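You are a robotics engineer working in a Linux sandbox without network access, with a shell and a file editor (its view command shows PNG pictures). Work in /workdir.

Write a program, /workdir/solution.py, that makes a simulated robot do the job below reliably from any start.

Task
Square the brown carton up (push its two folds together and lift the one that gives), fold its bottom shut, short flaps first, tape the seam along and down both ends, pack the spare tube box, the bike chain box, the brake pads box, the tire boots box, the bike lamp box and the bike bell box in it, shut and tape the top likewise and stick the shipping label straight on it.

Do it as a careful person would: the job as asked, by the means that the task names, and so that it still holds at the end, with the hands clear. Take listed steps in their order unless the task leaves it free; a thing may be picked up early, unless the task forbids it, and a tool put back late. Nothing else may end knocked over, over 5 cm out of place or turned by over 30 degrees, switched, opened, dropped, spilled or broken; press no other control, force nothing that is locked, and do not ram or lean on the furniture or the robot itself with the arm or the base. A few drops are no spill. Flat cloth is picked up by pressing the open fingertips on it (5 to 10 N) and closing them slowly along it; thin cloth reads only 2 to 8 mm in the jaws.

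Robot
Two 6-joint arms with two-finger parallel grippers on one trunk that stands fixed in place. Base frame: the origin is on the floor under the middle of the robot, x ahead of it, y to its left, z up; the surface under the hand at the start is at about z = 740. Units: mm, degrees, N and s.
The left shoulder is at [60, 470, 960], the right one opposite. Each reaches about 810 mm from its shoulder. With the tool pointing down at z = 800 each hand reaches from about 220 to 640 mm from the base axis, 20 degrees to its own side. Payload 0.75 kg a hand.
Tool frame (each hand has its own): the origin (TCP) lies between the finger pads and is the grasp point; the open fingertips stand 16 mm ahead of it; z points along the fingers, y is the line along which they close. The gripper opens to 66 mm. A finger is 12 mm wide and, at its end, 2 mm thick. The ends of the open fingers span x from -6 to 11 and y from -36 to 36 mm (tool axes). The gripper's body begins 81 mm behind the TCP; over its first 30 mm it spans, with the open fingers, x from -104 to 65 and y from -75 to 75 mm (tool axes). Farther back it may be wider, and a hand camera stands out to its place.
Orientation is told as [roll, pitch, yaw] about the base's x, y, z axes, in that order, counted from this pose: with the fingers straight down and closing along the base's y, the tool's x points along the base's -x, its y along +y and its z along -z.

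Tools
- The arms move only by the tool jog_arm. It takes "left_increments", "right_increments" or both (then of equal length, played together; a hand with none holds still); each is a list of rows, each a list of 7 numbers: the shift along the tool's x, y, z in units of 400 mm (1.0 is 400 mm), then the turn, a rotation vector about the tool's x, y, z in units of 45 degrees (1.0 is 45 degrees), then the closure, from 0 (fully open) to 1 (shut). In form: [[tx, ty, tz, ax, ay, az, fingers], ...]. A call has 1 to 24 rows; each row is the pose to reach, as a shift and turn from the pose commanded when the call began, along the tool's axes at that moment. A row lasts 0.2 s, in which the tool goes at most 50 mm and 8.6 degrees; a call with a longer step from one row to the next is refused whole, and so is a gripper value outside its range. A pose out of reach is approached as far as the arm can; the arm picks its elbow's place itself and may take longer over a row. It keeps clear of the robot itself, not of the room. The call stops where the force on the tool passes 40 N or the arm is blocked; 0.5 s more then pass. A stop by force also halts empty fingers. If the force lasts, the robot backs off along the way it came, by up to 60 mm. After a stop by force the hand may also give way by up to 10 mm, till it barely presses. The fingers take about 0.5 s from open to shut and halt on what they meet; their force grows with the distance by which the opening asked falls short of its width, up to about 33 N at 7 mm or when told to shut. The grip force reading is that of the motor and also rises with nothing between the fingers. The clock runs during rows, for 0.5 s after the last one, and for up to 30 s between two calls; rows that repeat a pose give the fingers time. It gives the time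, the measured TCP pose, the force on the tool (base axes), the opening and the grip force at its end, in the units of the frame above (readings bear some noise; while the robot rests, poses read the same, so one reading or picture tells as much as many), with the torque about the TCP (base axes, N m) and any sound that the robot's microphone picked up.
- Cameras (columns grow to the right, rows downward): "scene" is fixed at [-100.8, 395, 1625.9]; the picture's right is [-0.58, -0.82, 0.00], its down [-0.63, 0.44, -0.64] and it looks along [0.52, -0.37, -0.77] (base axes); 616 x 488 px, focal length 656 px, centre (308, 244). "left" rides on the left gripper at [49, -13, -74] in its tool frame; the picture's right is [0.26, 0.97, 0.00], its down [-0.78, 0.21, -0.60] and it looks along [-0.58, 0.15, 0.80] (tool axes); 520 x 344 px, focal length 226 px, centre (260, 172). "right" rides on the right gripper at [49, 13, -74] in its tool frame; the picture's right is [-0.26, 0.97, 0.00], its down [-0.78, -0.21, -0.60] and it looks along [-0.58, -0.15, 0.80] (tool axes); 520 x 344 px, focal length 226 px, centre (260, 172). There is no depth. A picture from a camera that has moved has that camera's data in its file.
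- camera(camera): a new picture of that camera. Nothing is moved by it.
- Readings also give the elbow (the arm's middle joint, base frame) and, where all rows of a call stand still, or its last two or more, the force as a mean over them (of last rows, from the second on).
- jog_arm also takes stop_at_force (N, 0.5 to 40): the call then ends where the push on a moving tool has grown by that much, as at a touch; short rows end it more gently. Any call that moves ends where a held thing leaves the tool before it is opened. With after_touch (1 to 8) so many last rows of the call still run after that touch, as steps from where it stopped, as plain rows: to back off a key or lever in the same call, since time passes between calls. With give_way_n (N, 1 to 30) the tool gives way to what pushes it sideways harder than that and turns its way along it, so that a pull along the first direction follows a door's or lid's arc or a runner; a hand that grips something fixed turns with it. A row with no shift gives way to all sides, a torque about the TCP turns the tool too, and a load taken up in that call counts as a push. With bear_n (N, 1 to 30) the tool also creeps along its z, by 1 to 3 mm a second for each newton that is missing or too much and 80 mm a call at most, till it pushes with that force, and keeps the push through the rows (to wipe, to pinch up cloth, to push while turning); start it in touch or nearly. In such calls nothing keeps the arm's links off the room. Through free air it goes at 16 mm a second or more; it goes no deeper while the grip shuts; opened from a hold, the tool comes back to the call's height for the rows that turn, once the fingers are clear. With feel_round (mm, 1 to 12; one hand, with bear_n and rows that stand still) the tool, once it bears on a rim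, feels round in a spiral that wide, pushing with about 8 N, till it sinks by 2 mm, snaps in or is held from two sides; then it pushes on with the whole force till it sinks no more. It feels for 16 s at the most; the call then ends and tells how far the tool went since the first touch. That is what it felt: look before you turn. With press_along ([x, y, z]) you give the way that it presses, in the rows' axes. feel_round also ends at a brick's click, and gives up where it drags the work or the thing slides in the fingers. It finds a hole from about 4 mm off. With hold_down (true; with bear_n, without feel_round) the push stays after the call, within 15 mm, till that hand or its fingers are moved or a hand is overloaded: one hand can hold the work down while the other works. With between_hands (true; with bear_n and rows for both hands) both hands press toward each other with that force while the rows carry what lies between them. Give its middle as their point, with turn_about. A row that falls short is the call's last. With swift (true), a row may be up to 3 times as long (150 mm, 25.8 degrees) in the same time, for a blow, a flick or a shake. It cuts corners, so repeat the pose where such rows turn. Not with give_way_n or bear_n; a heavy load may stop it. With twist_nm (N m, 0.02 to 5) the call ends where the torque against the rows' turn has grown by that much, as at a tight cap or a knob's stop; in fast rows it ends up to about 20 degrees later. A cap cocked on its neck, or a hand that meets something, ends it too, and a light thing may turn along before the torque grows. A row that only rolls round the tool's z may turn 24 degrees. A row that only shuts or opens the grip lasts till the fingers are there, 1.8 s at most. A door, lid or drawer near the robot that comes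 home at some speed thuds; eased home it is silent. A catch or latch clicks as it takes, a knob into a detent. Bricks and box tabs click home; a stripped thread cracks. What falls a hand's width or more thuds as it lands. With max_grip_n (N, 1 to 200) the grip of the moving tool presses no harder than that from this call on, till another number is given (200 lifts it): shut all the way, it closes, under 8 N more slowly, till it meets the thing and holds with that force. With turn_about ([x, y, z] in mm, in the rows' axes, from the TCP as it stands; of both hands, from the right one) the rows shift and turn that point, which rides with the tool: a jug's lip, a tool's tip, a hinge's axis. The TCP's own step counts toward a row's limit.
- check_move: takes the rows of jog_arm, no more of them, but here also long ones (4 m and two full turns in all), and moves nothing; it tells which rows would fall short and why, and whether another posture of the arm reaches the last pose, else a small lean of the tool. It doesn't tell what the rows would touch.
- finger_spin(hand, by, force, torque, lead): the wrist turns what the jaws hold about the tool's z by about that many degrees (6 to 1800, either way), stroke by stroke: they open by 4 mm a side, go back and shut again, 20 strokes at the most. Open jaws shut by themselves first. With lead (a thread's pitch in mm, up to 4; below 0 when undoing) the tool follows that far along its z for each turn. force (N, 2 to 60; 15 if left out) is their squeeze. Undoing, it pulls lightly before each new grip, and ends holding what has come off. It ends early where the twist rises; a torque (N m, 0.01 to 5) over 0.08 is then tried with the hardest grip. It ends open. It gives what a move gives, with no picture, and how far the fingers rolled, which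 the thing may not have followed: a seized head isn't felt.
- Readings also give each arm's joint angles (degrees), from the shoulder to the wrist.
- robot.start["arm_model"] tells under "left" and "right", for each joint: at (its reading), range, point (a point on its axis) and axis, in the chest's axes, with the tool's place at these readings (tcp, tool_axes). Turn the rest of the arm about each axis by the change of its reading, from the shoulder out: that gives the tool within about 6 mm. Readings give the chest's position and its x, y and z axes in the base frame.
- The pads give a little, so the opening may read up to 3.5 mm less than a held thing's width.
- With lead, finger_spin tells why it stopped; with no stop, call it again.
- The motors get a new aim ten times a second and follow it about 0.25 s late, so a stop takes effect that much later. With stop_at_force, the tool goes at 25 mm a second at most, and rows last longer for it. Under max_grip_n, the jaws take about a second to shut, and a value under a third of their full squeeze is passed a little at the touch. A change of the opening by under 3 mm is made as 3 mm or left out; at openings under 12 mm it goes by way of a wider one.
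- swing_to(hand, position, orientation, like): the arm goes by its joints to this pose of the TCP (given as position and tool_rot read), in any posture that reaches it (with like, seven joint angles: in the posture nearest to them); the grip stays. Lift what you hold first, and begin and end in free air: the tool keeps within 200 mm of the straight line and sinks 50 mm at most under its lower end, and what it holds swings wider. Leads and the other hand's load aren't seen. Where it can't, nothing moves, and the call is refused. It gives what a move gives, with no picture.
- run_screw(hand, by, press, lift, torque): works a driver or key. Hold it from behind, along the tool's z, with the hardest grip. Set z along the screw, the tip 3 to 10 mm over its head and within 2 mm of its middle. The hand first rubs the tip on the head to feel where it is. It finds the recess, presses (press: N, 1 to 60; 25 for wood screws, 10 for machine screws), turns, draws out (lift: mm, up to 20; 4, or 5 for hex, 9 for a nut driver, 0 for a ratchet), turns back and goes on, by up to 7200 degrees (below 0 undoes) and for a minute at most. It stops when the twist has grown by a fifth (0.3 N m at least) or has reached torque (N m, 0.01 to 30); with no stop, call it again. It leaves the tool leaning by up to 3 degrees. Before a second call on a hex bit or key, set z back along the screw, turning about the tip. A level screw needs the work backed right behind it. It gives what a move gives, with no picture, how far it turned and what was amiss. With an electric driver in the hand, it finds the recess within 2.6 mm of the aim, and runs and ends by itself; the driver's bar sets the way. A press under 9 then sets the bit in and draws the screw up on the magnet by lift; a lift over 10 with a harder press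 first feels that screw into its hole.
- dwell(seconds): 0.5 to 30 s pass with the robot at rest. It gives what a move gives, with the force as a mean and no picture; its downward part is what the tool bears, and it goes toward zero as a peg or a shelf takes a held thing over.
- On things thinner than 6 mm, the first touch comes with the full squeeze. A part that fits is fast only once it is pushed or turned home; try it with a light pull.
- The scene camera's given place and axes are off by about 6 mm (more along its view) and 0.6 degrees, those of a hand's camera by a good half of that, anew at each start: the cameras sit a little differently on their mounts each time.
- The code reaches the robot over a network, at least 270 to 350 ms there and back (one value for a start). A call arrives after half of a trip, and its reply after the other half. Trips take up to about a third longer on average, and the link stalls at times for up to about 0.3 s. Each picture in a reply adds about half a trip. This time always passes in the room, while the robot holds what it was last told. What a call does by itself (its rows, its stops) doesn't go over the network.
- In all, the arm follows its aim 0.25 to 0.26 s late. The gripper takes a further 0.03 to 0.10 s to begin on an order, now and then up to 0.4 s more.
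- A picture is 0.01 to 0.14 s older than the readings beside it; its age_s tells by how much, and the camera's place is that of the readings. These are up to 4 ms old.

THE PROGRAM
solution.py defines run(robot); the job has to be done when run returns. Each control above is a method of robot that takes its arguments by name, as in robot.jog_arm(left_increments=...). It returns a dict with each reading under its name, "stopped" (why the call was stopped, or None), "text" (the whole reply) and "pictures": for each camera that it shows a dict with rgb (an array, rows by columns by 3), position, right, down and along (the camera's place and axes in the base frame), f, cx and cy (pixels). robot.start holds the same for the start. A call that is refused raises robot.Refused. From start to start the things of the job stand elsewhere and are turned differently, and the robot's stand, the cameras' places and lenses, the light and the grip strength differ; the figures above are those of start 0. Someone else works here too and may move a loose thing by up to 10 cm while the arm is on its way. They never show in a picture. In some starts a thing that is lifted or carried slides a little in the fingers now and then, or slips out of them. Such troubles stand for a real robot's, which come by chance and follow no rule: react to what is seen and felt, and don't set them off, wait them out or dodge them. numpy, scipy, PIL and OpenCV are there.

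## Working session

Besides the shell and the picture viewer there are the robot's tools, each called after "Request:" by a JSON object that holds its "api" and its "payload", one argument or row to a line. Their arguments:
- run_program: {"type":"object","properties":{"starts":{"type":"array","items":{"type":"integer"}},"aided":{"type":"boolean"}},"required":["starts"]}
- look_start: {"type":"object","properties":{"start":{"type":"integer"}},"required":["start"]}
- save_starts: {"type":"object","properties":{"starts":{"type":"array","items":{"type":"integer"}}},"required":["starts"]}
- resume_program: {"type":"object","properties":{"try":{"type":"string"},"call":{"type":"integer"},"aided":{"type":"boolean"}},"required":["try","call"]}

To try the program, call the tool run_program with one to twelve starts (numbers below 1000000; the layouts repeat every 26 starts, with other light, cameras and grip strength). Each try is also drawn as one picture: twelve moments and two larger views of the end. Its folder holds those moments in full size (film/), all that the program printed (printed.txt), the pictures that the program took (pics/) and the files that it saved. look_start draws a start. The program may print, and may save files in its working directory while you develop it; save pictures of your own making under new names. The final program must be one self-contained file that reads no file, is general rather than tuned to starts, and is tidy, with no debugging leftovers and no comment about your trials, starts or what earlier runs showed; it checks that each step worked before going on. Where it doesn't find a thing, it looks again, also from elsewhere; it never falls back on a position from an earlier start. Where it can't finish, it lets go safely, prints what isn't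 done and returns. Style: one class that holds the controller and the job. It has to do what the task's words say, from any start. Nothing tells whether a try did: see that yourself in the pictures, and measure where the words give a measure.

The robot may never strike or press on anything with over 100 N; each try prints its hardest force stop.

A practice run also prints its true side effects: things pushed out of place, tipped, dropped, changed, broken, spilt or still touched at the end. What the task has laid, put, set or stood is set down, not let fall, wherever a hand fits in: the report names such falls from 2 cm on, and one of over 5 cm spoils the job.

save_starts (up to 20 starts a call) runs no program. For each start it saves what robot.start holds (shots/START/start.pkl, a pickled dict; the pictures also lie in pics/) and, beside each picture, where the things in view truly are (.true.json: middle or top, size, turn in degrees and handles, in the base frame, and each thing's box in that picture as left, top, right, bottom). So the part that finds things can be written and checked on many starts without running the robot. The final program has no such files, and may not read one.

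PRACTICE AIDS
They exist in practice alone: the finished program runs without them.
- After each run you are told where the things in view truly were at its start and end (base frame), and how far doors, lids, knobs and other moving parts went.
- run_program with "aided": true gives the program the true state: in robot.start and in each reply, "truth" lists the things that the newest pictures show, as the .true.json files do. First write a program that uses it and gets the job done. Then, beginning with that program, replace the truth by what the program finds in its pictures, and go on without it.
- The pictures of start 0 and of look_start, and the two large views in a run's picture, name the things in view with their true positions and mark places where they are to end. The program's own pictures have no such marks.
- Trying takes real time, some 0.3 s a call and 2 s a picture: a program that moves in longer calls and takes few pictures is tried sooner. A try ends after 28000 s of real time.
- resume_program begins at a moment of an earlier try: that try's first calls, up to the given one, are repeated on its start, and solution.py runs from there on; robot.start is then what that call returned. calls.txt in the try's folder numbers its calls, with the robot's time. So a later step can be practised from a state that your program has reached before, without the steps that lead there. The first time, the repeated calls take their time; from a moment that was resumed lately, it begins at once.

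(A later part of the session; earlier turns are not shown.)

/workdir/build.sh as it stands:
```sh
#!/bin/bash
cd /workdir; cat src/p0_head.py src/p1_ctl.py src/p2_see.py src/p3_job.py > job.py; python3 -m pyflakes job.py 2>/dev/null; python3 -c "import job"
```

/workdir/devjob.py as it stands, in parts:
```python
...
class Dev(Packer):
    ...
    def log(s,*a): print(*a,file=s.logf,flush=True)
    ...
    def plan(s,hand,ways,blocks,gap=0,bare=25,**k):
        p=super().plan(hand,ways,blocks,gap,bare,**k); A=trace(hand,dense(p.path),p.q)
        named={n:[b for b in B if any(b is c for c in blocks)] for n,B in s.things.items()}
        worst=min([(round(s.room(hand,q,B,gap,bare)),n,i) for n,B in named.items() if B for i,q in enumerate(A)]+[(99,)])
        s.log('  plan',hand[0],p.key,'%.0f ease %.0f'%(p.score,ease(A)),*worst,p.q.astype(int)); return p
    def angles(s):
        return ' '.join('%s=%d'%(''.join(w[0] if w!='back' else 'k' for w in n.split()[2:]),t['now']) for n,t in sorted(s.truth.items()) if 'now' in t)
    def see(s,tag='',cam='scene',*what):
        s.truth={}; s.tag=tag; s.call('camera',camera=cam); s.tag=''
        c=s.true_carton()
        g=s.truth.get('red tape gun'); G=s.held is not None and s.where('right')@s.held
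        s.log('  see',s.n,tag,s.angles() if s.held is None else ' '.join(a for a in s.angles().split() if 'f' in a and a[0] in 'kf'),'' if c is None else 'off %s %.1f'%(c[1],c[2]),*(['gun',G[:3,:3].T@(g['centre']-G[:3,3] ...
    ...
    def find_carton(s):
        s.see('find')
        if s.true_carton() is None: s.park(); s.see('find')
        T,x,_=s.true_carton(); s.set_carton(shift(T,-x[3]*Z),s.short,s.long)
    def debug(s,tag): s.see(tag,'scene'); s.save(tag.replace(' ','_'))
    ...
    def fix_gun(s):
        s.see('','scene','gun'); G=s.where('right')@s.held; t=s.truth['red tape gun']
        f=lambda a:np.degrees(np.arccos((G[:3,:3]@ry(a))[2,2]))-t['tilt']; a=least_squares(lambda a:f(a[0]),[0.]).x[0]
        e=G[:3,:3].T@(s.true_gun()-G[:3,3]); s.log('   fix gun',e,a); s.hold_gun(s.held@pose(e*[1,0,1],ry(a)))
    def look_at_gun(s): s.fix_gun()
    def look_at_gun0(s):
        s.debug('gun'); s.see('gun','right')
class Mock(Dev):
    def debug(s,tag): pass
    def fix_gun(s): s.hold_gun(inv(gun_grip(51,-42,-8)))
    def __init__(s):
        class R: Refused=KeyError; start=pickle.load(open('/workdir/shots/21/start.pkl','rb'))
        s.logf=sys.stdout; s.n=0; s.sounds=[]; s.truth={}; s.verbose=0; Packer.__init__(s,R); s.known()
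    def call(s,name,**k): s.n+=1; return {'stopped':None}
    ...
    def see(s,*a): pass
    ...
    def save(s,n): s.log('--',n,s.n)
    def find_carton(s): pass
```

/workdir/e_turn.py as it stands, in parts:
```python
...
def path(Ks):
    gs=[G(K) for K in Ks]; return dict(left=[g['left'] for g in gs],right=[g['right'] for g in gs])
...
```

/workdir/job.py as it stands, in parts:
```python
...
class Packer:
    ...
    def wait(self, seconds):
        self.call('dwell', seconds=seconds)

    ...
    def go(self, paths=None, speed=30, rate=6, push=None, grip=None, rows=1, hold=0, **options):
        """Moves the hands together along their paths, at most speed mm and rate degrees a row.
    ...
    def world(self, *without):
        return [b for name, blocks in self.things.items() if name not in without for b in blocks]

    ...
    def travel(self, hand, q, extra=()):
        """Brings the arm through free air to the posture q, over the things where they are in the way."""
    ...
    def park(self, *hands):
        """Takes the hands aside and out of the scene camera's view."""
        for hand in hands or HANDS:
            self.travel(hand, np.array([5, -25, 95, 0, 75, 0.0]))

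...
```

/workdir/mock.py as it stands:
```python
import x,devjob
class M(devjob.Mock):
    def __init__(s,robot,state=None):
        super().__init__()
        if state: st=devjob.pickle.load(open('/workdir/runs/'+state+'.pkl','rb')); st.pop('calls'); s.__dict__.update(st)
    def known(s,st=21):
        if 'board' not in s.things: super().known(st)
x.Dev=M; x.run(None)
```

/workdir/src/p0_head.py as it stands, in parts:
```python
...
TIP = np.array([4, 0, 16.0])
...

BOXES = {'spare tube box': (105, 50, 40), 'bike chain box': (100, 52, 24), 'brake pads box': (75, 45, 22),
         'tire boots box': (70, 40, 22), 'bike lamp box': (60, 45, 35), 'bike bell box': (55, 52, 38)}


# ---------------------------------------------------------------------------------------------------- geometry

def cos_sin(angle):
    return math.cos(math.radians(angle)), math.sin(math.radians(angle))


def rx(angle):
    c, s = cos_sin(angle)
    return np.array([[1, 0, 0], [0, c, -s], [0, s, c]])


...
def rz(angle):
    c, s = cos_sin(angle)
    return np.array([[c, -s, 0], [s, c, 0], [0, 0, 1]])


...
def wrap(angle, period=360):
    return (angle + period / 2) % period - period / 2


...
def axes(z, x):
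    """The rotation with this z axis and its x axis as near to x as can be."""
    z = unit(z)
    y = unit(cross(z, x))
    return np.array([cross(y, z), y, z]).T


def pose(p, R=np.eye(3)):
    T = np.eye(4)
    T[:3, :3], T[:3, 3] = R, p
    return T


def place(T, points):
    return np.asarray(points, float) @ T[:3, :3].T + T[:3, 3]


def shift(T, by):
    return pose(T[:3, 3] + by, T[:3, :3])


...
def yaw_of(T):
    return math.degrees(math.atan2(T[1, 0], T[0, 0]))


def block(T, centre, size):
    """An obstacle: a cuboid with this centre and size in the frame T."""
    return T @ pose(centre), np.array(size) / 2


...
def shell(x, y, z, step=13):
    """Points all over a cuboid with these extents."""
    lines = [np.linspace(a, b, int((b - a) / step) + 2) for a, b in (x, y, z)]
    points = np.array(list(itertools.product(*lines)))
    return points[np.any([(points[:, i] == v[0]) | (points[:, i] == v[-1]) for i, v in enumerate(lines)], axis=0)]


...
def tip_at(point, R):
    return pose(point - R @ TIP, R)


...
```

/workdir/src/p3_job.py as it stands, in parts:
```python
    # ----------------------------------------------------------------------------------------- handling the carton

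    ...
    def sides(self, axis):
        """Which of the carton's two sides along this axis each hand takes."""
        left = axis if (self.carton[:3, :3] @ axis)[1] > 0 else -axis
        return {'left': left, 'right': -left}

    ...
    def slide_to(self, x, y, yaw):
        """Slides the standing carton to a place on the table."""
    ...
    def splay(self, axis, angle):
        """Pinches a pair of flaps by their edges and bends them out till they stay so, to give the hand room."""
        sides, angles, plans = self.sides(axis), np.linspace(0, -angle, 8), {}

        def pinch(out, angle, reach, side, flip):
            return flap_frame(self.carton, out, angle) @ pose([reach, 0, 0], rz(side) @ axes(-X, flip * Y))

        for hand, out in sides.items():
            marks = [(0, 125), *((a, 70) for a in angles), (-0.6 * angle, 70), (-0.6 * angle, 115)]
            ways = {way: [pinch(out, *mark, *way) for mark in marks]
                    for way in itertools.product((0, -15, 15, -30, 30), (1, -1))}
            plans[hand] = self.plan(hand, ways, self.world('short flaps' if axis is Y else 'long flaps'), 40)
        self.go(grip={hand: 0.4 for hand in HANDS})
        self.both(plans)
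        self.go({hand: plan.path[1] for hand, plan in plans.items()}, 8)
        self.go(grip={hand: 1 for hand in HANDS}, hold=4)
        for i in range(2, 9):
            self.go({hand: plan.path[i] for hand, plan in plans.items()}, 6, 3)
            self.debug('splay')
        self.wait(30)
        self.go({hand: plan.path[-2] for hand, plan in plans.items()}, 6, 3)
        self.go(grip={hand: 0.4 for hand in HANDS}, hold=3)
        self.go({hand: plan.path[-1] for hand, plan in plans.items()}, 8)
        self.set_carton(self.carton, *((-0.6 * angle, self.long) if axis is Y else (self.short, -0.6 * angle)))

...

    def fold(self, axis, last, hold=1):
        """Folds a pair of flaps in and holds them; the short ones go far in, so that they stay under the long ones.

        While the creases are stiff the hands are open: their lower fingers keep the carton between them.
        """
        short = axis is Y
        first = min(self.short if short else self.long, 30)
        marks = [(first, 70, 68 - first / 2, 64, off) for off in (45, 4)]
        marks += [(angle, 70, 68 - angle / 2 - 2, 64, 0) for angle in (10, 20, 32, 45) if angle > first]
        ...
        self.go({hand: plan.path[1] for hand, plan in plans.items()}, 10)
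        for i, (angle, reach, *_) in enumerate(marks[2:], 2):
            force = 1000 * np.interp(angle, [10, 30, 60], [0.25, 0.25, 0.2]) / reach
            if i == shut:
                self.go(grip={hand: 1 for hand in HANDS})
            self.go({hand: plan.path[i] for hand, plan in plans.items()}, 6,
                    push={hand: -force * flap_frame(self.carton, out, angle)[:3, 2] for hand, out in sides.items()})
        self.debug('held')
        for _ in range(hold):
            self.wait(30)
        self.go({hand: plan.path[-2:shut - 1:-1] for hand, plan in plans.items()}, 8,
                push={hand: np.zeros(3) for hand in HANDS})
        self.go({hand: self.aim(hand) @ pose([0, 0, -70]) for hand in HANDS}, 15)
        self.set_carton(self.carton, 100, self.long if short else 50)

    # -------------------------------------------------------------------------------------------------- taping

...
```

```bash
cd /workdir
python3 - <<'E'
p=open('src/p0_head.py').read()
a=p.index("BOXES = {"); b=p.index("# ------",a)
p=p[:a]+'''BOXES = {'spare tube box': (105, 50, 40), 'bike chain box': (100, 52, 24), 'brake pads box': (75, 45, 22),
         'tire boots box': (70, 40, 22), 'bike lamp box': (60, 45, 35), 'bike bell box': (55, 52, 38)}
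# Where each box goes, in this order: across and along the carton, and what it stands on, from the rim. Flat boxes
# lie at the ends and the rest in the middle, so that the short flaps can swing far in.
STOWAGE = {'bike chain box': (14, 68, -90), 'brake pads box': (20, -68, -90), 'spare tube box': (8, 0, -99),
           'bike bell box': (42, 0, -59), 'bike lamp box': (-23, 0, -59), 'tire boots box': (-28, 0, -24)}


'''+p[b:]
open('src/p0_head.py','w').write(p)
p=open('src/p3_job.py').read()
p=p.replace("            self.debug('splay')\n","")
p=p.replace("    def fold(self, axis, last, hold=1):","    def fold(self, axis, last):").replace("""        for _ in range(hold):
            self.wait(30)
""","        self.wait(30)\n")
a=p.index("    # -------------------------------------------------------------------------------------------------- taping")
p=p[:a]+'''    # ------------------------------------------------------------------------------------------------- packing

    def set_box(self, name, box):
        self.boxes[name], self.things[name] = box, [block(box, [0, 0, 0], BOXES[name])]

    def plan_box(self, name, goal, over):
        """The grip that suits both the box where it lies and its goal: the plans for taking it and setting it down."""
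        length, width, height = BOXES[name]
        blocks, options = self.world(name, 'table'), []
        for lean, along in itertools.product((0, 8, 14, 20, 26, 35, 45), (0, length / 10, length / 5)):
            c, s = cos_sin(lean)
            grip = tip_at([along + 4 * c, 0, height / 2 - min(height - 9, 20)], axes([s, 0, -c], -X))
            grips = {end: self.boxes[name] @ pose([0, 0, 0], rz(end)) @ grip for end in (0, 180)}
            try:
                put = self.plan('left', {0: [shift(goal @ grip, over * Z), goal @ grip]}, blocks, width + 8, 12)
                take = self.plan('left', {end: [shift(T, 90 * Z), T] for end, T in grips.items()}, blocks, 66, 12)
            except RuntimeError:
                continue
            options.append((min(put.score, take.score) - along / 3, take, put))
        if not options:
            raise RuntimeError(f'there is no way to move the {name}')
        return max(options, key=lambda option: option[0])

    def move_box(self, name, goal, over):
        length, width, height = BOXES[name]
        arm, (_, take, put) = self.arms['left'], self.plan_box(name, goal, over)
        self.go(grip={'left': 0})
        self.travel('left', take.q)
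        self.go({'left': shift(take.path[1], 35 * Z)}, 20)
        self.go({'left': take.path[1]}, 6, hold=1)
        self.go(grip={'left': 1}, hold=7, max_grip_n=12)
        held = inv(take.path[1]) @ self.boxes[name]
        arm.cargo, arm.load = place(held, shell(*np.outer(BOXES[name], [-0.5, 0.5]), 20)), (0.12, held[:3, 3])
        del self.things[name]
        self.go({'left': take.path[0]}, 12)
        self.travel('left', put.q)
        self.go({'left': shift(put.path[1], 25 * Z)}, 12)
        self.go({'left': put.path[1]}, 4, hold=1)
        self.debug('down')
        arm.cargo = arm.load = None
        self.go(grip={'left': 1 - (width + 8) / 66}, hold=4, max_grip_n=200)
        self.go({'left': shift(put.path[1], 30 * Z)}, 6)
        self.go({'left': put.path[0]}, 20)

    def pack(self):
        inside = self.carton @ pose([0, 0, 0], rz(0 if self.sides(X)['right'][0] > 0 else 180))
        for name, (x, y, floor) in STOWAGE.items():
            _, width, height = BOXES[name]
            tilt = 25 * np.sign(y)
            c, s = cos_sin(abs(tilt))
            goal = inside @ pose([x, y, floor + 3 + height / 2 * c + width / 2 * s], rx(tilt))
            self.move_box(name, goal, 85 - floor)
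            self.set_box(name, inside @ pose([x, y, floor + height / 2]))
            self.check_box(name)

'''+p[a:]
open('src/p3_job.py','w').write(p)
p=open('devjob.py').read()
p=p.replace("    def look_at_gun(s): s.fix_gun()","""    def look_at_gun(s): s.fix_gun()
    def find_boxes(s):
        s.see('boxes'); s.boxes={}
        for n in BOXES: t=s.truth[n]; s.set_box(n,pose(t['centre'],rz(t['yaw'])))
    def check_box(s,n):
        s.see('packed','left')
        for m in BOXES:
            t=s.truth.get(m)
            if t and t['centre'][1]<170: s.log('     ',m,place(inv(s.boxes[m]),t['centre']),round(wrap(t['yaw']-yaw_of(s.boxes[m]),180)),t['tilt'],t['foot_top_z'])""")
p=p.replace("    def find_carton(s): pass","""    def find_carton(s): pass
    def check_box(s,n): pass
    def find_boxes(s):
        s.boxes={}
        for n,y in zip(BOXES,(-4,3,5,-6,-86,-95)): s.set_box(n,s.things[n][0][0]@pose([0,0,0],rz(y)))""")
p=p.replace("""        p=super().plan(hand,ways,blocks,gap,bare,**k); A=""","""        p=super().plan(hand,ways,blocks,gap,bare,**k)
        if sys._getframe(1).f_code.co_name in ('plan_box',): return p
        A=""")
p=p.replace("    def angles(s):","""    def plan_box(s,name,goal,over):
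        r=super().plan_box(name,goal,over); G=inv(s.boxes[name])@r[1].path[1]
        s.log('  box',name,'score %.0f take %.0f put %.0f lean %.0f'%(r[0],r[1].score,r[2].score,np.degrees(np.arccos(-G[2,2]))),place(G,TIP),r[1].q.astype(int),r[2].q.astype(int)); return r
    def angles(s):""")
open('devjob.py','w').write(p)
E
cat > x.py <<'E'
from devjob import *
def run(robot):
    d=Dev(robot,'057_start21/over'); s=d; d.verbose=0
    d.slide_to(400,-25,-55)
    d.splay(X,80); d.park(); d.find_carton(); d.debug('splayed')
    d.find_boxes(); d.pack(); d.park(); d.debug('packed')
E
./build.sh; time python3 mock.py
```

```text
  plan l (60, 1) 1 ease 2 10 bike bell box 0 [ 39  33 133 -11 -55  24]
  plan r (45, 1) -0 ease 18 0 platform 7 [  18   44   90 -123  -78    9]
  plan l (30, -1) 14 ease 15 17 bike bell box 9 [44 37 57 29 91 79]
  plan r (30, 1) 16 ease 16 12 gun 9 [46 19 86 -8 44 15]
  box bike chain box score 6 take 20 put 6 lean 14 [ 3.9 -0.  -3. ] [28 32 83 -9 52 36] [ 57  52  28 -24  85  -1]
  box brake pads box score 8 take 8 put 10 lean 20 [ 3.8 -0.  -2. ] [ 23   6 127 -19  29  44] [53 45 44 25 71  0]
  box spare tube box score 8 take 20 put 8 lean 14 [3.9 0.  0. ] [15 25 92 -3 47 14] [55 50 28  0 87  0]
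  box bike bell box score 18 take 19 put 18 lean 35 [ 3.3 -0.  -1. ] [  23    4  134   54   42 -112] [55 36 59  0 48  0]
  box bike lamp box score 16 take 20 put 18 lean 14 [-9.9 -0.  -2.5] [ 33   2 129 -13  57 135] [55 40 48  0 77  0]
  box tire boots box score 20 take 20 put 20 lean 14 [ 3.9 -0.  -2. ] [ 36  15 112 -10  40  37] [55 37 55  0 73  0]
real	0m2.790s
user	0m2.908s
sys	0m0.056s
```

```bash
cd /workdir && ls && cat x.py && cat build.sh && wc -l src/*.py devjob.py && cat src/p0_head.py
```

```text
__pycache__
build.sh
cal.pkl
calfit.py
calfit2.py
ctl.py
dev.py
devjob.py
e_cal.py
e_flap.py
e_gun.py
e_hold.py
e_long.py
e_sag.py
e_shape.py
e_sq.py
e_sq2.py
e_sq3.py
e_sq4.py
e_tape.py
e_tape2.py
e_turn.py
e_yaw.py
geo.py
job.py
kin.py
last.sh
mock.py
mont.py
ortho.py
pics
runs
s_gun.py
s_mock.py
s_tape.py
sagfit.py
shots
solution.py
src
start0
stiff.py
t1.py
t2.py
up.py
v
x.py
x_keep.py
from devjob import *
def run(robot):
    d=Dev(robot,'057_start21/over'); s=d; d.verbose=0
    d.slide_to(400,-25,-55)
    d.splay(X,80); d.park(); d.find_carton(); d.debug('splayed')
    d.find_boxes(); d.pack(); d.park(); d.debug('packed')
#!/bin/bash
cd /workdir; cat src/p0_head.py src/p1_ctl.py src/p2_see.py src/p3_job.py > job.py; python3 -m pyflakes job.py 2>/dev/null; python3 -c "import job"
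  332 src/p0_head.py
  238 src/p1_ctl.py
    0 src/p2_see.py
  359 src/p3_job.py
  117 devjob.py
 1046 total
"""Erects a carton, tapes its bottom, packs six boxes, tapes its top and labels it.

Poses are 4 x 4 matrices in the base frame (mm), angles are in degrees. The carton's pose is that of the middle of
its upper rim, with y along the seam and z out of the opening.
"""
import functools
import itertools
import math
from types import SimpleNamespace

import cv2
import numpy as np
from numpy.linalg import inv, norm
from scipy.optimize import least_squares
from scipy.spatial.transform import Rotation

X, Y, Z = np.eye(3)
HANDS = ('left', 'right')
SIDE = {'left': 1, 'right': -1}
DOWN = np.diag([-1.0, 1.0, -1.0])
TABLE = 740.0

# The arms: joint ranges, and how their joints sag, stick and yield (degrees per N m; degrees; degrees per N m).
RANGE = np.array([[-175, 175], [-104, 70], [2, 178], [-175, 175], [-105, 126], [-175, 175.0]])
SAG = np.array([0, 0.14, 0.12, 0.9, 0.55, 3])
PLAY = np.array([0.15, 0.72, 0.4, 0.25, 0.27, 0.25])
YIELD = np.array([0.87, 0.25, 0.2, 0.8, 0.3, 3])
TIP = np.array([4, 0, 16.0])

# The carton: half its outer width and length, the walls' height, the flaps' depth.
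HALF_W, HALF_L, WALL, FLAP = 83.0, 118.0, 101.0, 80.0
CARTON = ('walls', 'short flaps', 'long flaps')

# The tape gun as it lies on its side: x from the handle to the roller, y toward the tape's tail, z up.
ROLLER = np.array([141.5, -50.5, 0])
ROLLER_R = 12.0
GUN_Z = TABLE + 29
GRIP_X, GRIP_Z = -40.0, -4.0

BOXES = {'spare tube box': (105, 50, 40), 'bike chain box': (100, 52, 24), 'brake pads box': (75, 45, 22),
         'tire boots box': (70, 40, 22), 'bike lamp box': (60, 45, 35), 'bike bell box': (55, 52, 38)}
# Where each box goes, in this order: across and along the carton, and what it stands on, from the rim. Flat boxes
# lie at the ends and the rest in the middle, so that the short flaps can swing far in.
STOWAGE = {'bike chain box': (14, 68, -90), 'brake pads box': (20, -68, -90), 'spare tube box': (8, 0, -99),
           'bike bell box': (42, 0, -59), 'bike lamp box': (-23, 0, -59), 'tire boots box': (-28, 0, -24)}


# ---------------------------------------------------------------------------------------------------- geometry

def cos_sin(angle):
    return math.cos(math.radians(angle)), math.sin(math.radians(angle))


def rx(angle):
    c, s = cos_sin(angle)
    return np.array([[1, 0, 0], [0, c, -s], [0, s, c]])


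def ry(angle):
    c, s = cos_sin(angle)
    return np.array([[c, 0, s], [0, 1, 0], [-s, 0, c]])


def rz(angle):
    c, s = cos_sin(angle)
    return np.array([[c, -s, 0], [s, c, 0], [0, 0, 1]])


def rot(vector):
    return Rotation.from_rotvec(vector, degrees=True).as_matrix()


def rotvec(R):
    return Rotation.from_matrix(R).as_rotvec(degrees=True)


def wrap(angle, period=360):
    return (angle + period / 2) % period - period / 2


def unit(v):
    return np.asarray(v, float) / norm(v)


def cross(a, b):
    return np.array([a[1] * b[2] - a[2] * b[1], a[2] * b[0] - a[0] * b[2], a[0] * b[1] - a[1] * b[0]], float)


def axes(z, x):
    """The rotation with this z axis and its x axis as near to x as can be."""
    z = unit(z)
    y = unit(cross(z, x))
    return np.array([cross(y, z), y, z]).T


def pose(p, R=np.eye(3)):
    T = np.eye(4)
    T[:3, :3], T[:3, 3] = R, p
    return T


def place(T, points):
    return np.asarray(points, float) @ T[:3, :3].T + T[:3, 3]


def shift(T, by):
    return pose(T[:3, 3] + by, T[:3, :3])


def turn(T, R, about):
    return pose(about + R @ (T[:3, 3] - about), R @ T[:3, :3])


def blend(A, B, u):
    R = A[:3, :3] @ rot(u * rotvec(A[:3, :3].T @ B[:3, :3]))
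    return pose(A[:3, 3] + u * (B[:3, 3] - A[:3, 3]), R)


def stretch(A, B, speed, rate):
    """In how many steps of at most speed mm and rate degrees A becomes B."""
    angle = math.degrees(math.acos(min(1, max(-1, ((A[:3, :3] * B[:3, :3]).sum() - 1) / 2))))
    return max(1, math.ceil(max(norm(B[:3, 3] - A[:3, 3]) / speed, angle / rate) - 1e-4))


def between(A, B, n):
    return [blend(A, B, k / n) for k in range(1, n)] + [B]


def dense(path):
    return path[:1] + [T for A, B in zip(path, path[1:]) for T in between(A, B, stretch(A, B, 36, 12))]


def yaw_of(T):
    return math.degrees(math.atan2(T[1, 0], T[0, 0]))


def block(T, centre, size):
    """An obstacle: a cuboid with this centre and size in the frame T."""
    return T @ pose(centre), np.array(size) / 2


def distance(points, blocks):
    """The least distance from any point to any block; below 0 inside one."""
    least = 999.0
    for T, half in blocks:
        d = np.abs((points - T[:3, 3]) @ T[:3, :3]) - half
        d = d[d.max(1) < least]
        if len(d):
            least = min(least, (norm(np.maximum(d, 0), axis=1) + np.minimum(d.max(1), 0)).min())
    return least


def shell(x, y, z, step=13):
    """Points all over a cuboid with these extents."""
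    lines = [np.linspace(a, b, int((b - a) / step) + 2) for a, b in (x, y, z)]
    points = np.array(list(itertools.product(*lines)))
    return points[np.any([(points[:, i] == v[0]) | (points[:, i] == v[-1]) for i, v in enumerate(lines)], axis=0)]


# -------------------------------------------------------------------------------------------------------- arms

def chain(hand, q):
    """The tool's pose, and a point on and the direction of each joint's axis."""
    s = -SIDE[hand]
    shoulder = np.array([60, -470 * s, 960.0])
    R1 = rz(s * q[0])
    R3 = R1 @ ry(q[1] + q[2])
    R4 = R3 @ rz(s * q[3])
    R6 = R4 @ ry(q[4]) @ rz(s * q[5])
    elbow = shoulder + R1 @ ry(q[1]) @ [59.6, 0, 300]
    wrist = elbow + 300 * R3[:, 2]
    return (pose(wrist + 199.7 * R6[:, 2], R6), np.array([shoulder, shoulder, elbow, wrist, wrist, wrist]),
            np.array([s * Z, R1[:, 1], R1[:, 1], s * R3[:, 2], R4[:, 1], s * R6[:, 2]]))


def forward(hand, q):
    return chain(hand, q)[0]


def inverse(hand, T):
    """Both postures of the wrist that reach T; none if it is too far."""
    s = -SIDE[hand]
    w = T[:3, 3] - 199.7 * T[:3, 2] - [60, -470 * s, 960]
    level, upper = math.hypot(w[0], w[1]), math.hypot(59.6, 300)
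    reach = math.hypot(level, w[2])
    if not 60 < reach < upper + 299:
        return []
    deg = math.degrees
    crank, pan = deg(math.atan2(59.6, 300)), deg(math.atan2(w[1], w[0]))
    lift = deg(math.atan2(level, w[2]) - math.acos((upper ** 2 + reach ** 2 - 9e4) / (2 * upper * reach))) - crank
    bend = 180 - deg(math.acos((upper ** 2 + 9e4 - reach ** 2) / (600 * upper))) + crank
    M = (rz(pan) @ ry(lift + bend)).T @ T[:3, :3]
    roll, spin = s * deg(math.atan2(M[1, 2], M[0, 2])), s * deg(math.atan2(M[2, 1], -M[2, 0]))
    pitch = deg(math.acos(min(1, max(-1, M[2, 2]))))
    return [np.array([s * pan, lift, bend, roll, pitch, spin]),
            np.array([s * pan, lift, bend, wrap(roll + 180), -pitch, wrap(spin + 180)])]


def trace(hand, path, q):
    """The joint angles along a path that is begun near q; None if it leaves the arm's reach."""
    angles = []
    for T in path:
        postures = [q + wrap(p - q) for p in inverse(hand, T)]
        if not postures:
            return None
        q = min(postures, key=lambda p: np.abs(p - q).sum())
        angles.append(q)
    return np.array(angles)


def nudged(hand, q, by):
    """The posture nearest to q with the tool shifted, and free to turn a little."""
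    goal = forward(hand, q)[:3, 3] + by
    return least_squares(lambda p: np.r_[forward(hand, p)[:3, 3] - goal, (p - q) / 3], q).x


def spare_range(angles):
    return np.minimum(angles - RANGE[:, 0], RANGE[:, 1] - angles).min()


def ease(angles):
    """How many degrees a path keeps from the joints' ends, a stretched elbow and a straight wrist."""
    step = np.abs(np.diff(angles, axis=0)).max(initial=0)
    return min(spare_range(angles) - 5, angles[:, 2].min() - 20, np.abs(angles[:, 4]).min() - 6, 45 - step)


def torques(hand, q, forces):
    """The joints' torques (N m) from forces, each given with its point in the tool's frame."""
    T, points, directions = chain(hand, q)
    return sum(((np.cross(place(T, at) - points, force) * directions).sum(1) for force, at in forces), np.zeros(6)) / 1e3


def own_weight(hand, q):
    T, points, directions = chain(hand, q)
    shoulder, _, elbow, wrist = points[:4]
    masses = ((0.8, shoulder + 0.7 * (elbow - shoulder), 1), (0.32, elbow + 0.35 * (wrist - elbow), 2),
              (0.41, elbow + 0.85 * (wrist - elbow), 3), (0.12, wrist, 4), (0.7, wrist + T[:3, :3] @ [-8, 0, 85], 5))
    return 9.81e-3 * sum(mass * (np.cross(centre - points, -Z) * directions).sum(1) * (np.arange(6) <= last)
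                         for mass, centre, last in masses)


@functools.lru_cache(None)
def hand_shape(hand, gap, bare):
    """Points on a hand that is open by gap, without the last `bare` mm of its fingers."""
    camera = -13 * SIDE[hand]
    parts = [shell((-37, 30), (-75, 75), (-108, -81)), shell((43, 67), (camera - 12, camera + 12), (-97, -73)),
             shell((-125, -60), (-25, 25), (-145, -92)), shell((-35, 35), (-30, 30), (-200, -108), 24)]
    for z in np.arange(16 - bare, -82, -9):
        k = min(76, 16 - z) / 76
        parts.append([[x, s * y, z] for x in (-1 - 29 * k, 4 - 3 * k, 9 + 23 * k)
                      for y in (gap / 2 + 6.6 * k, gap / 2 + 2 + 32 * k) for s in (1, -1)])
    return np.vstack(parts)


def arm_blocks(hand, q):
    """An arm as an obstacle for the other one."""
    T, points, _ = chain(hand, q)
    elbow, wrist = points[2:4]
    return [block(T, [0, 0, -32], [50, 90, 96]), block(T, [12, 0, -92], [110, 150, 36]),
            block(T, [-92, 0, -118], [66, 50, 54]), block(T, [0, 0, -165], [70, 64, 120]),
            block(pose((elbow + wrist) / 2, axes(wrist - elbow, Y + 0.01 * X)), [0, 0, 0], [60, 60, 300])]


def tip_at(point, R):
    return pose(point - R @ TIP, R)


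def touching(point, normal, R, off=0):
    """Shut fingers, turned by R, that touch a face with this outward normal at point (or stand off it)."""
    across = np.abs(R.T @ normal)
    return tip_at(point + normal * (off + 5 * across[0] + 2 * across[1]), R)


def chisel(toward, tilt, flip):
    """Fingers that lean by tilt toward a level direction and close in that plane."""
    c, s = cos_sin(tilt)
    return axes(unit(toward) * s - Z * c, flip * cross(Z, toward))


def fork(toward, tilt, flip=1):
    """Fingers that lean likewise but close level; with flip 1 the camera is on their underside."""
    c, s = cos_sin(tilt)
    return axes(unit(toward) * s - Z * c, flip * (-unit(toward) * c - Z * s))


# --------------------------------------------------------------------------------------------------- the carton

def flap_frame(carton, out, angle):
    """On the hinge of the flap on the side `out`: x along the flap, z out of its outer face. 90 is shut."""
    c, s = cos_sin(angle)
    hinge = out * (HALF_W - 1.5) if abs(out[0]) > 0.5 else out * (HALF_L - 1.5) - 3.5 * Z
    return carton @ pose(hinge, axes(out * c + Z * s, Z * c - out * s))


def flap_block(carton, out, angle):
    return block(flap_frame(carton, out, angle), [FLAP / 2, 0, 0], [FLAP, 232 if abs(out[0]) > 0.5 else 160, 3])


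def wall_blocks(carton, depth):
    return [block(flap_frame(carton, out, 0), [-depth / 2, 0, 0], [depth, 236 if abs(out[0]) > 0.5 else 166, 3])
            for out in (X, -X, Y, -Y)]


def on_wall(carton, out, depth, swing, flip, off=0, along=0):
    """Shut fingers on the wall `out`, at a lean where they grip; swing turns the lean away from the carton's -z."""
    c, s = cos_sin(swing)
    lean = -Z * c + cross(out, Z) * s
    R = rot(47 * cross(lean, out)) @ axes(-out, flip * cross(out, lean))
    half = HALF_W if abs(out[0]) > 0.5 else HALF_L
    return carton @ touching(out * half - Z * depth + cross(Z, out) * along, out, R, off)


# ------------------------------------------------------------------------------------------------- the tape gun

def gun_grip(lean, x, z, skew=0):
    """The hand on the gun's handle, in the gun's frame."""
    c, s = cos_sin(lean)
    return pose([x, -16.5, z], rz(skew) @ axes([s, 0, -c], X))


def gun_pose(roller, travel, nod):
    """The gun with its roller at that point; nod below 0 leans its handle into the level direction of travel."""
    c, s = cos_sin(nod)
    R = axes(cross(Z, travel), -Z * c + travel * s)
    return pose(roller - R @ ROLLER, R)


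def gun_blocks(gun):
    return [block(gun, [35.5, 10, -2], [104, 104, 54]), block(gun, [-88, -16.5, 0], [130, 22, 32]),
            block(gun, [120, -32, -2], [68, 62, 54])]
```

```bash
cd /workdir && cat src/p1_ctl.py
```

```text
class Packer:
    """The controller of both arms, their eyes, and the job."""

    def __init__(self, robot):
        self.robot = robot
        self.reading = robot.start
        self.sounds = []
        self.arms = {h: SimpleNamespace(offset=np.zeros(6), q=self.joints(h), sent=self.read_pose(h), play=np.zeros(6),
                                        grip=0.0, push=np.zeros(3), contact=TIP, load=None, cargo=None)
                     for h in HANDS}
        self.things = {'table': [block(np.eye(4), [500, 0, TABLE - 50], [2000, 2000, 100])],
                       'platform': [block(np.eye(4), [0, 0, 735], [350, 1200, 200])]}
        self.carton = self.held = None

    # ---------------------------------------------------------------------------------------------- controller

    def call(self, name, **arguments):
        reply = getattr(self.robot, name)(**arguments)
        if 'left_position' in reply:
            self.reading = reply
        if reply.get('heard'):
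            self.sounds.append(str(reply['heard']))
        return reply

    def wait(self, seconds):
        self.call('dwell', seconds=seconds)

    def joints(self, hand):
        return np.delete(self.reading[hand + '_joint angles'], 2)

    def read_pose(self, hand):
        R = Rotation.from_euler('xyz', self.reading[hand + '_tool_rot'], degrees=True).as_matrix()
        return pose(self.reading[hand + '_position'], R @ DOWN)

    def gap(self, hand):
        return self.reading[hand + '_finger_gap']

    def where(self, hand):
        """Where the tool truly is."""
        return forward(hand, self.joints(hand) + self.arms[hand].offset)

    def aim(self, hand):
        """Where the tool is meant to be."""
        return forward(hand, self.arms[hand].q)

    def order(self, hand, q, play, push):
        """The joint angles to ask for, so that the soft arm comes to q and pushes with that force."""
        arm = self.arms[hand]
        forces = [(push, arm.contact)] + ([(9.81 * arm.load[0] * Z, arm.load[1])] if arm.load else [])
        return q - arm.offset - SAG * own_weight(hand, q) + PLAY * play + YIELD * torques(hand, q, forces)

    def go(self, paths=None, speed=30, rate=6, push=None, grip=None, rows=1, hold=0, **options):
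        """Moves the hands together along their paths, at most speed mm and rate degrees a row.

        push gives the force that a hand is to reach on the way, grip its closure. A stop raises an error, unless
        stop_at_force asks for it; then the result is True.
        """
        paths = {h: list(p) if isinstance(p, list) else [p] for h, p in (paths or {}).items()}
        push, grip = push or {}, grip or {}
        for hand in (*push, *grip):
            paths.setdefault(hand, [self.aim(hand)])
        legs = max(map(len, paths.values()))
        paths = {h: [self.aim(h)] + p + p[-1:] * (legs - len(p)) for h, p in paths.items()}
        poses = {h: [] for h in paths}
        for i in range(legs):
            ends = [p[i:i + 2] for p in paths.values()]
            n = max(rows, *(stretch(A, B, speed, rate) for A, B in ends))
            for hand, (A, B) in zip(paths, ends):
                poses[hand] += between(A, B, n)
        return self.follow({h: trace(h, p, self.arms[h].q) for h, p in poses.items()}, push, grip, hold, options)

    def bend(self, hand, q, rate=1.5):
        """Goes slowly and straight in the joints to q."""
        start = self.arms[hand].q
        n = math.ceil(np.abs((q - start) * [1, 1, 1, 0.5, 0.5, 0.5]).max() / rate + 1e-6)
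        self.follow({hand: np.linspace(start, q, n + 1)[1:]}, {}, {}, 1, {})

    def follow(self, angles, push, grip, hold, options):
        steps = {h: self.steps(h, a, push.get(h), hold) for h, a in angles.items()}
        for hand, closure in grip.items():
            self.arms[hand].grip = closure
        while any(steps.values()):
            if self.send({h: s[:24] for h, s in steps.items()}, options):
                return True
            steps = {h: s[24:] for h, s in steps.items()}
        return False

    def steps(self, hand, angles, push, hold):
        arm = self.arms[hand]
        if angles is None or spare_range(angles - arm.offset) < 0.5:
            raise RuntimeError(f'the {hand} arm cannot follow its path')
        change = 0 if push is None else push - arm.push
        steps, last, play = [], arm.q, arm.play
        for i, q in enumerate(angles):
            last, play = q, np.clip(play + (q - last) / 0.25, -1, 1)
            force = arm.push + change * (i + 1) / len(angles)
            steps.append((forward(hand, self.order(hand, q, play, force)), q, play, force))
        return steps + steps[-1:] * hold

    def send(self, steps, options):
        increments = {}
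        for hand, some in steps.items():
            arm = self.arms[hand]
            moves = [inv(arm.sent) @ step[0] for step in some]
            increments[hand + '_increments'] = [
                [*map(float, M[:3, 3] / 400), *map(float, rotvec(M[:3, :3]) / 45), float(arm.grip)] for M in moves]
        reply = self.call('jog_arm', **increments, **options)
        for hand, some in steps.items():
            arm = self.arms[hand]
            arm.sent, arm.q, arm.play, arm.push = some[-1]
        if reply['stopped'] or any('out of reach' in key for key in reply):
            for hand in steps:
                arm = self.arms[hand]
                arm.sent, arm.q, arm.push = self.read_pose(hand), self.joints(hand) + arm.offset, np.zeros(3)
            if 'stop_at_force' not in options:
                raise RuntimeError(f"a move was cut short ({reply['stopped'] or 'out of reach'})")
        return bool(reply['stopped'])

    def swing(self, hand, q):
        """Goes straight in the joints to q, in parts short enough for the robot to take them as they are."""
        arm = self.arms[hand]
        arm.play, arm.push = np.clip(arm.play + (q - arm.q) / 0.25, -1, 1), np.zeros(3)
        parts = math.ceil(np.abs((q - arm.q) * [1.5, 1.5, 1.5, 1, 1, 0.3]).max() / 70 + 1e-6)
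        goals = list(np.linspace(arm.q, q, parts + 1)[1:])
        while goals:
            asked = self.order(hand, goals[0], arm.play, arm.push)
            T = forward(hand, asked)
            angles = Rotation.from_matrix(T[:3, :3] @ DOWN).as_euler('xyz', degrees=True)
            try:
                reply = self.call('swing_to', hand=hand, position=T[:3, 3].tolist(), orientation=angles.tolist(),
                                  like=np.insert(asked, 2, 0).tolist())
            except self.robot.Refused as refusal:
                if np.abs(goals[0] - arm.q).max() < 5:
                    raise RuntimeError(f'the {hand} arm cannot swing on') from refusal
                goals.insert(0, (arm.q + goals[0]) / 2)
                continue
            arm.sent, arm.q = T, goals.pop(0)
            if reply['stopped']:
                arm.sent, arm.q = self.read_pose(hand), self.joints(hand) + arm.offset
                raise RuntimeError(f"a swing was cut short ({reply['stopped']})")

    # ------------------------------------------------------------------------------------------------ planning

    def world(self, *without):
        return [b for name, blocks in self.things.items() if name not in without for b in blocks]

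    def other_arm(self, hand):
        other = HANDS[hand == 'left']
        held = gun_blocks(self.aim(other) @ self.held) if other == 'right' and self.held is not None else []
        return arm_blocks(other, self.arms[other].q) + held

    def room(self, hand, q, blocks, gap=0, bare=0):
        """How far the hand, its cargo and the forearm keep from the blocks."""
        T, points, _ = chain(hand, q)
        shape, cargo = hand_shape(hand, gap, bare), self.arms[hand].cargo
        if cargo is not None:
            shape = np.vstack([shape, cargo])
        near = [b for b in blocks if distance(place(T, [[0, 0, -80]]), [b]) < 300]
        return min(distance(place(T, shape), near), distance(np.linspace(points[2], points[3], 8), blocks) - 32)

    def plan(self, hand, ways, blocks, gap=0, bare=25, here=False, enough=20, least=0):
        """Of the ways ({key: path}) the one with most ease and room: its key, path, first posture and score."""
        options = []
        for key, path in ways.items():
            poses = dense(path)
            for q in [self.arms[hand].q] if here else inverse(hand, path[0]):
                angles = trace(hand, poses, q)
                if angles is not None and ease(angles) > least:
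                    far = np.abs(angles[0] - self.arms[hand].q).sum()
                    options.append((min(ease(angles), enough) + ease(angles) / 50 - far / 300, key, angles))
        best = None
        for bound, key, angles in sorted(options, key=lambda option: -option[0]):
            if best and bound < best.score:
                break
            score = bound
            for q in angles[::-1]:
                score = min(score, 2 * self.room(hand, q, blocks, gap, bare) + bound / 50)
                if score < (best.score if best else least - 3):
                    break
            else:
                best = SimpleNamespace(key=key, path=ways[key], q=angles[0], score=score)
        if not best:
            raise RuntimeError(f'the {hand} arm finds no free way')
        return best

    def travel(self, hand, q, extra=()):
        """Brings the arm through free air to the posture q, over the things where they are in the way."""
        arm = self.arms[hand]
        blocks, gap = self.world() + self.other_arm(hand) + list(extra), 10 * round(self.gap(hand) / 10)
        ends = min(self.room(hand, p, blocks, gap) for p in (arm.q, q))

        def raised(p, by, out):
            return np.clip(p + [-out, -by, -by / 4, 0, 0, 0], RANGE[:, 0] + 8, RANGE[:, 1] - 8)

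        @functools.lru_cache(None)
        def room_between(a, b):
            n = math.ceil(np.abs(np.subtract(b, a) * [2, 2, 2, 1, 1, 0.5]).max() / 8) + 2
            return min(self.room(hand, p, blocks, gap) for p in np.linspace(a, b, n))

        routes = [[]]
        for by, out in ((12, 0), (25, 0), (25, 20), (40, 0), (40, 30), (60, 30)):
            a, b = raised(arm.q, by, out), raised(q, by, out)
            routes += [[b], [a], [a, b], [a, np.r_[a[:3], b[3:]], b], [a, np.r_[b[:3], a[3:]], b]]
        for wanted in (min(25, ends - 2), min(10, ends - 6)):
            for route in routes:
                stops = [tuple(p) for p in (arm.q, *route, q)]
                if all(room_between(a, b) > wanted for a, b in zip(stops, stops[1:])):
                    for stop in stops[1:]:
                        self.swing(hand, np.array(stop))
                    return
        raise RuntimeError(f'the {hand} arm finds no way through the air')

    def park(self, *hands):
        """Takes the hands aside and out of the scene camera's view."""
        for hand in hands or HANDS:
            self.travel(hand, np.array([5, -25, 95, 0, 75, 0.0]))

    def face(self, hand, point, sights, far):
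        """Brings the hand's camera to look at a point along one of the lines of sight, past the open fingers."""
        gaze, ways = axes([-0.33, 0.09 * SIDE[hand], 0.94], X), {}
        for (i, sight), roll in itertools.product(enumerate(sights), range(0, 360, 20)):
            R = axes(sight, X + 0.01 * Y) @ rz(roll) @ gaze.T
            ways[i, roll] = [pose(point - far * unit(sight) - R @ [49, -13 * SIDE[hand], -74], R)]
        plan = self.plan(hand, ways, self.world() + self.other_arm(hand), 66, 0, enough=30, least=8)
        self.go(grip={hand: 0})
        self.travel(hand, plan.q)

    def both(self, plans):
        """Brings both hands to the start of their plans; where one is in the other's way, it goes first."""
        for order in (HANDS, HANDS[::-1]):
            first, second = order
            if self.room(first, plans[first].q, self.other_arm(first)) > 30:
                break
        else:
            self.park(second)
        self.travel(first, plans[first].q)
        self.travel(second, plans[second].q)
```

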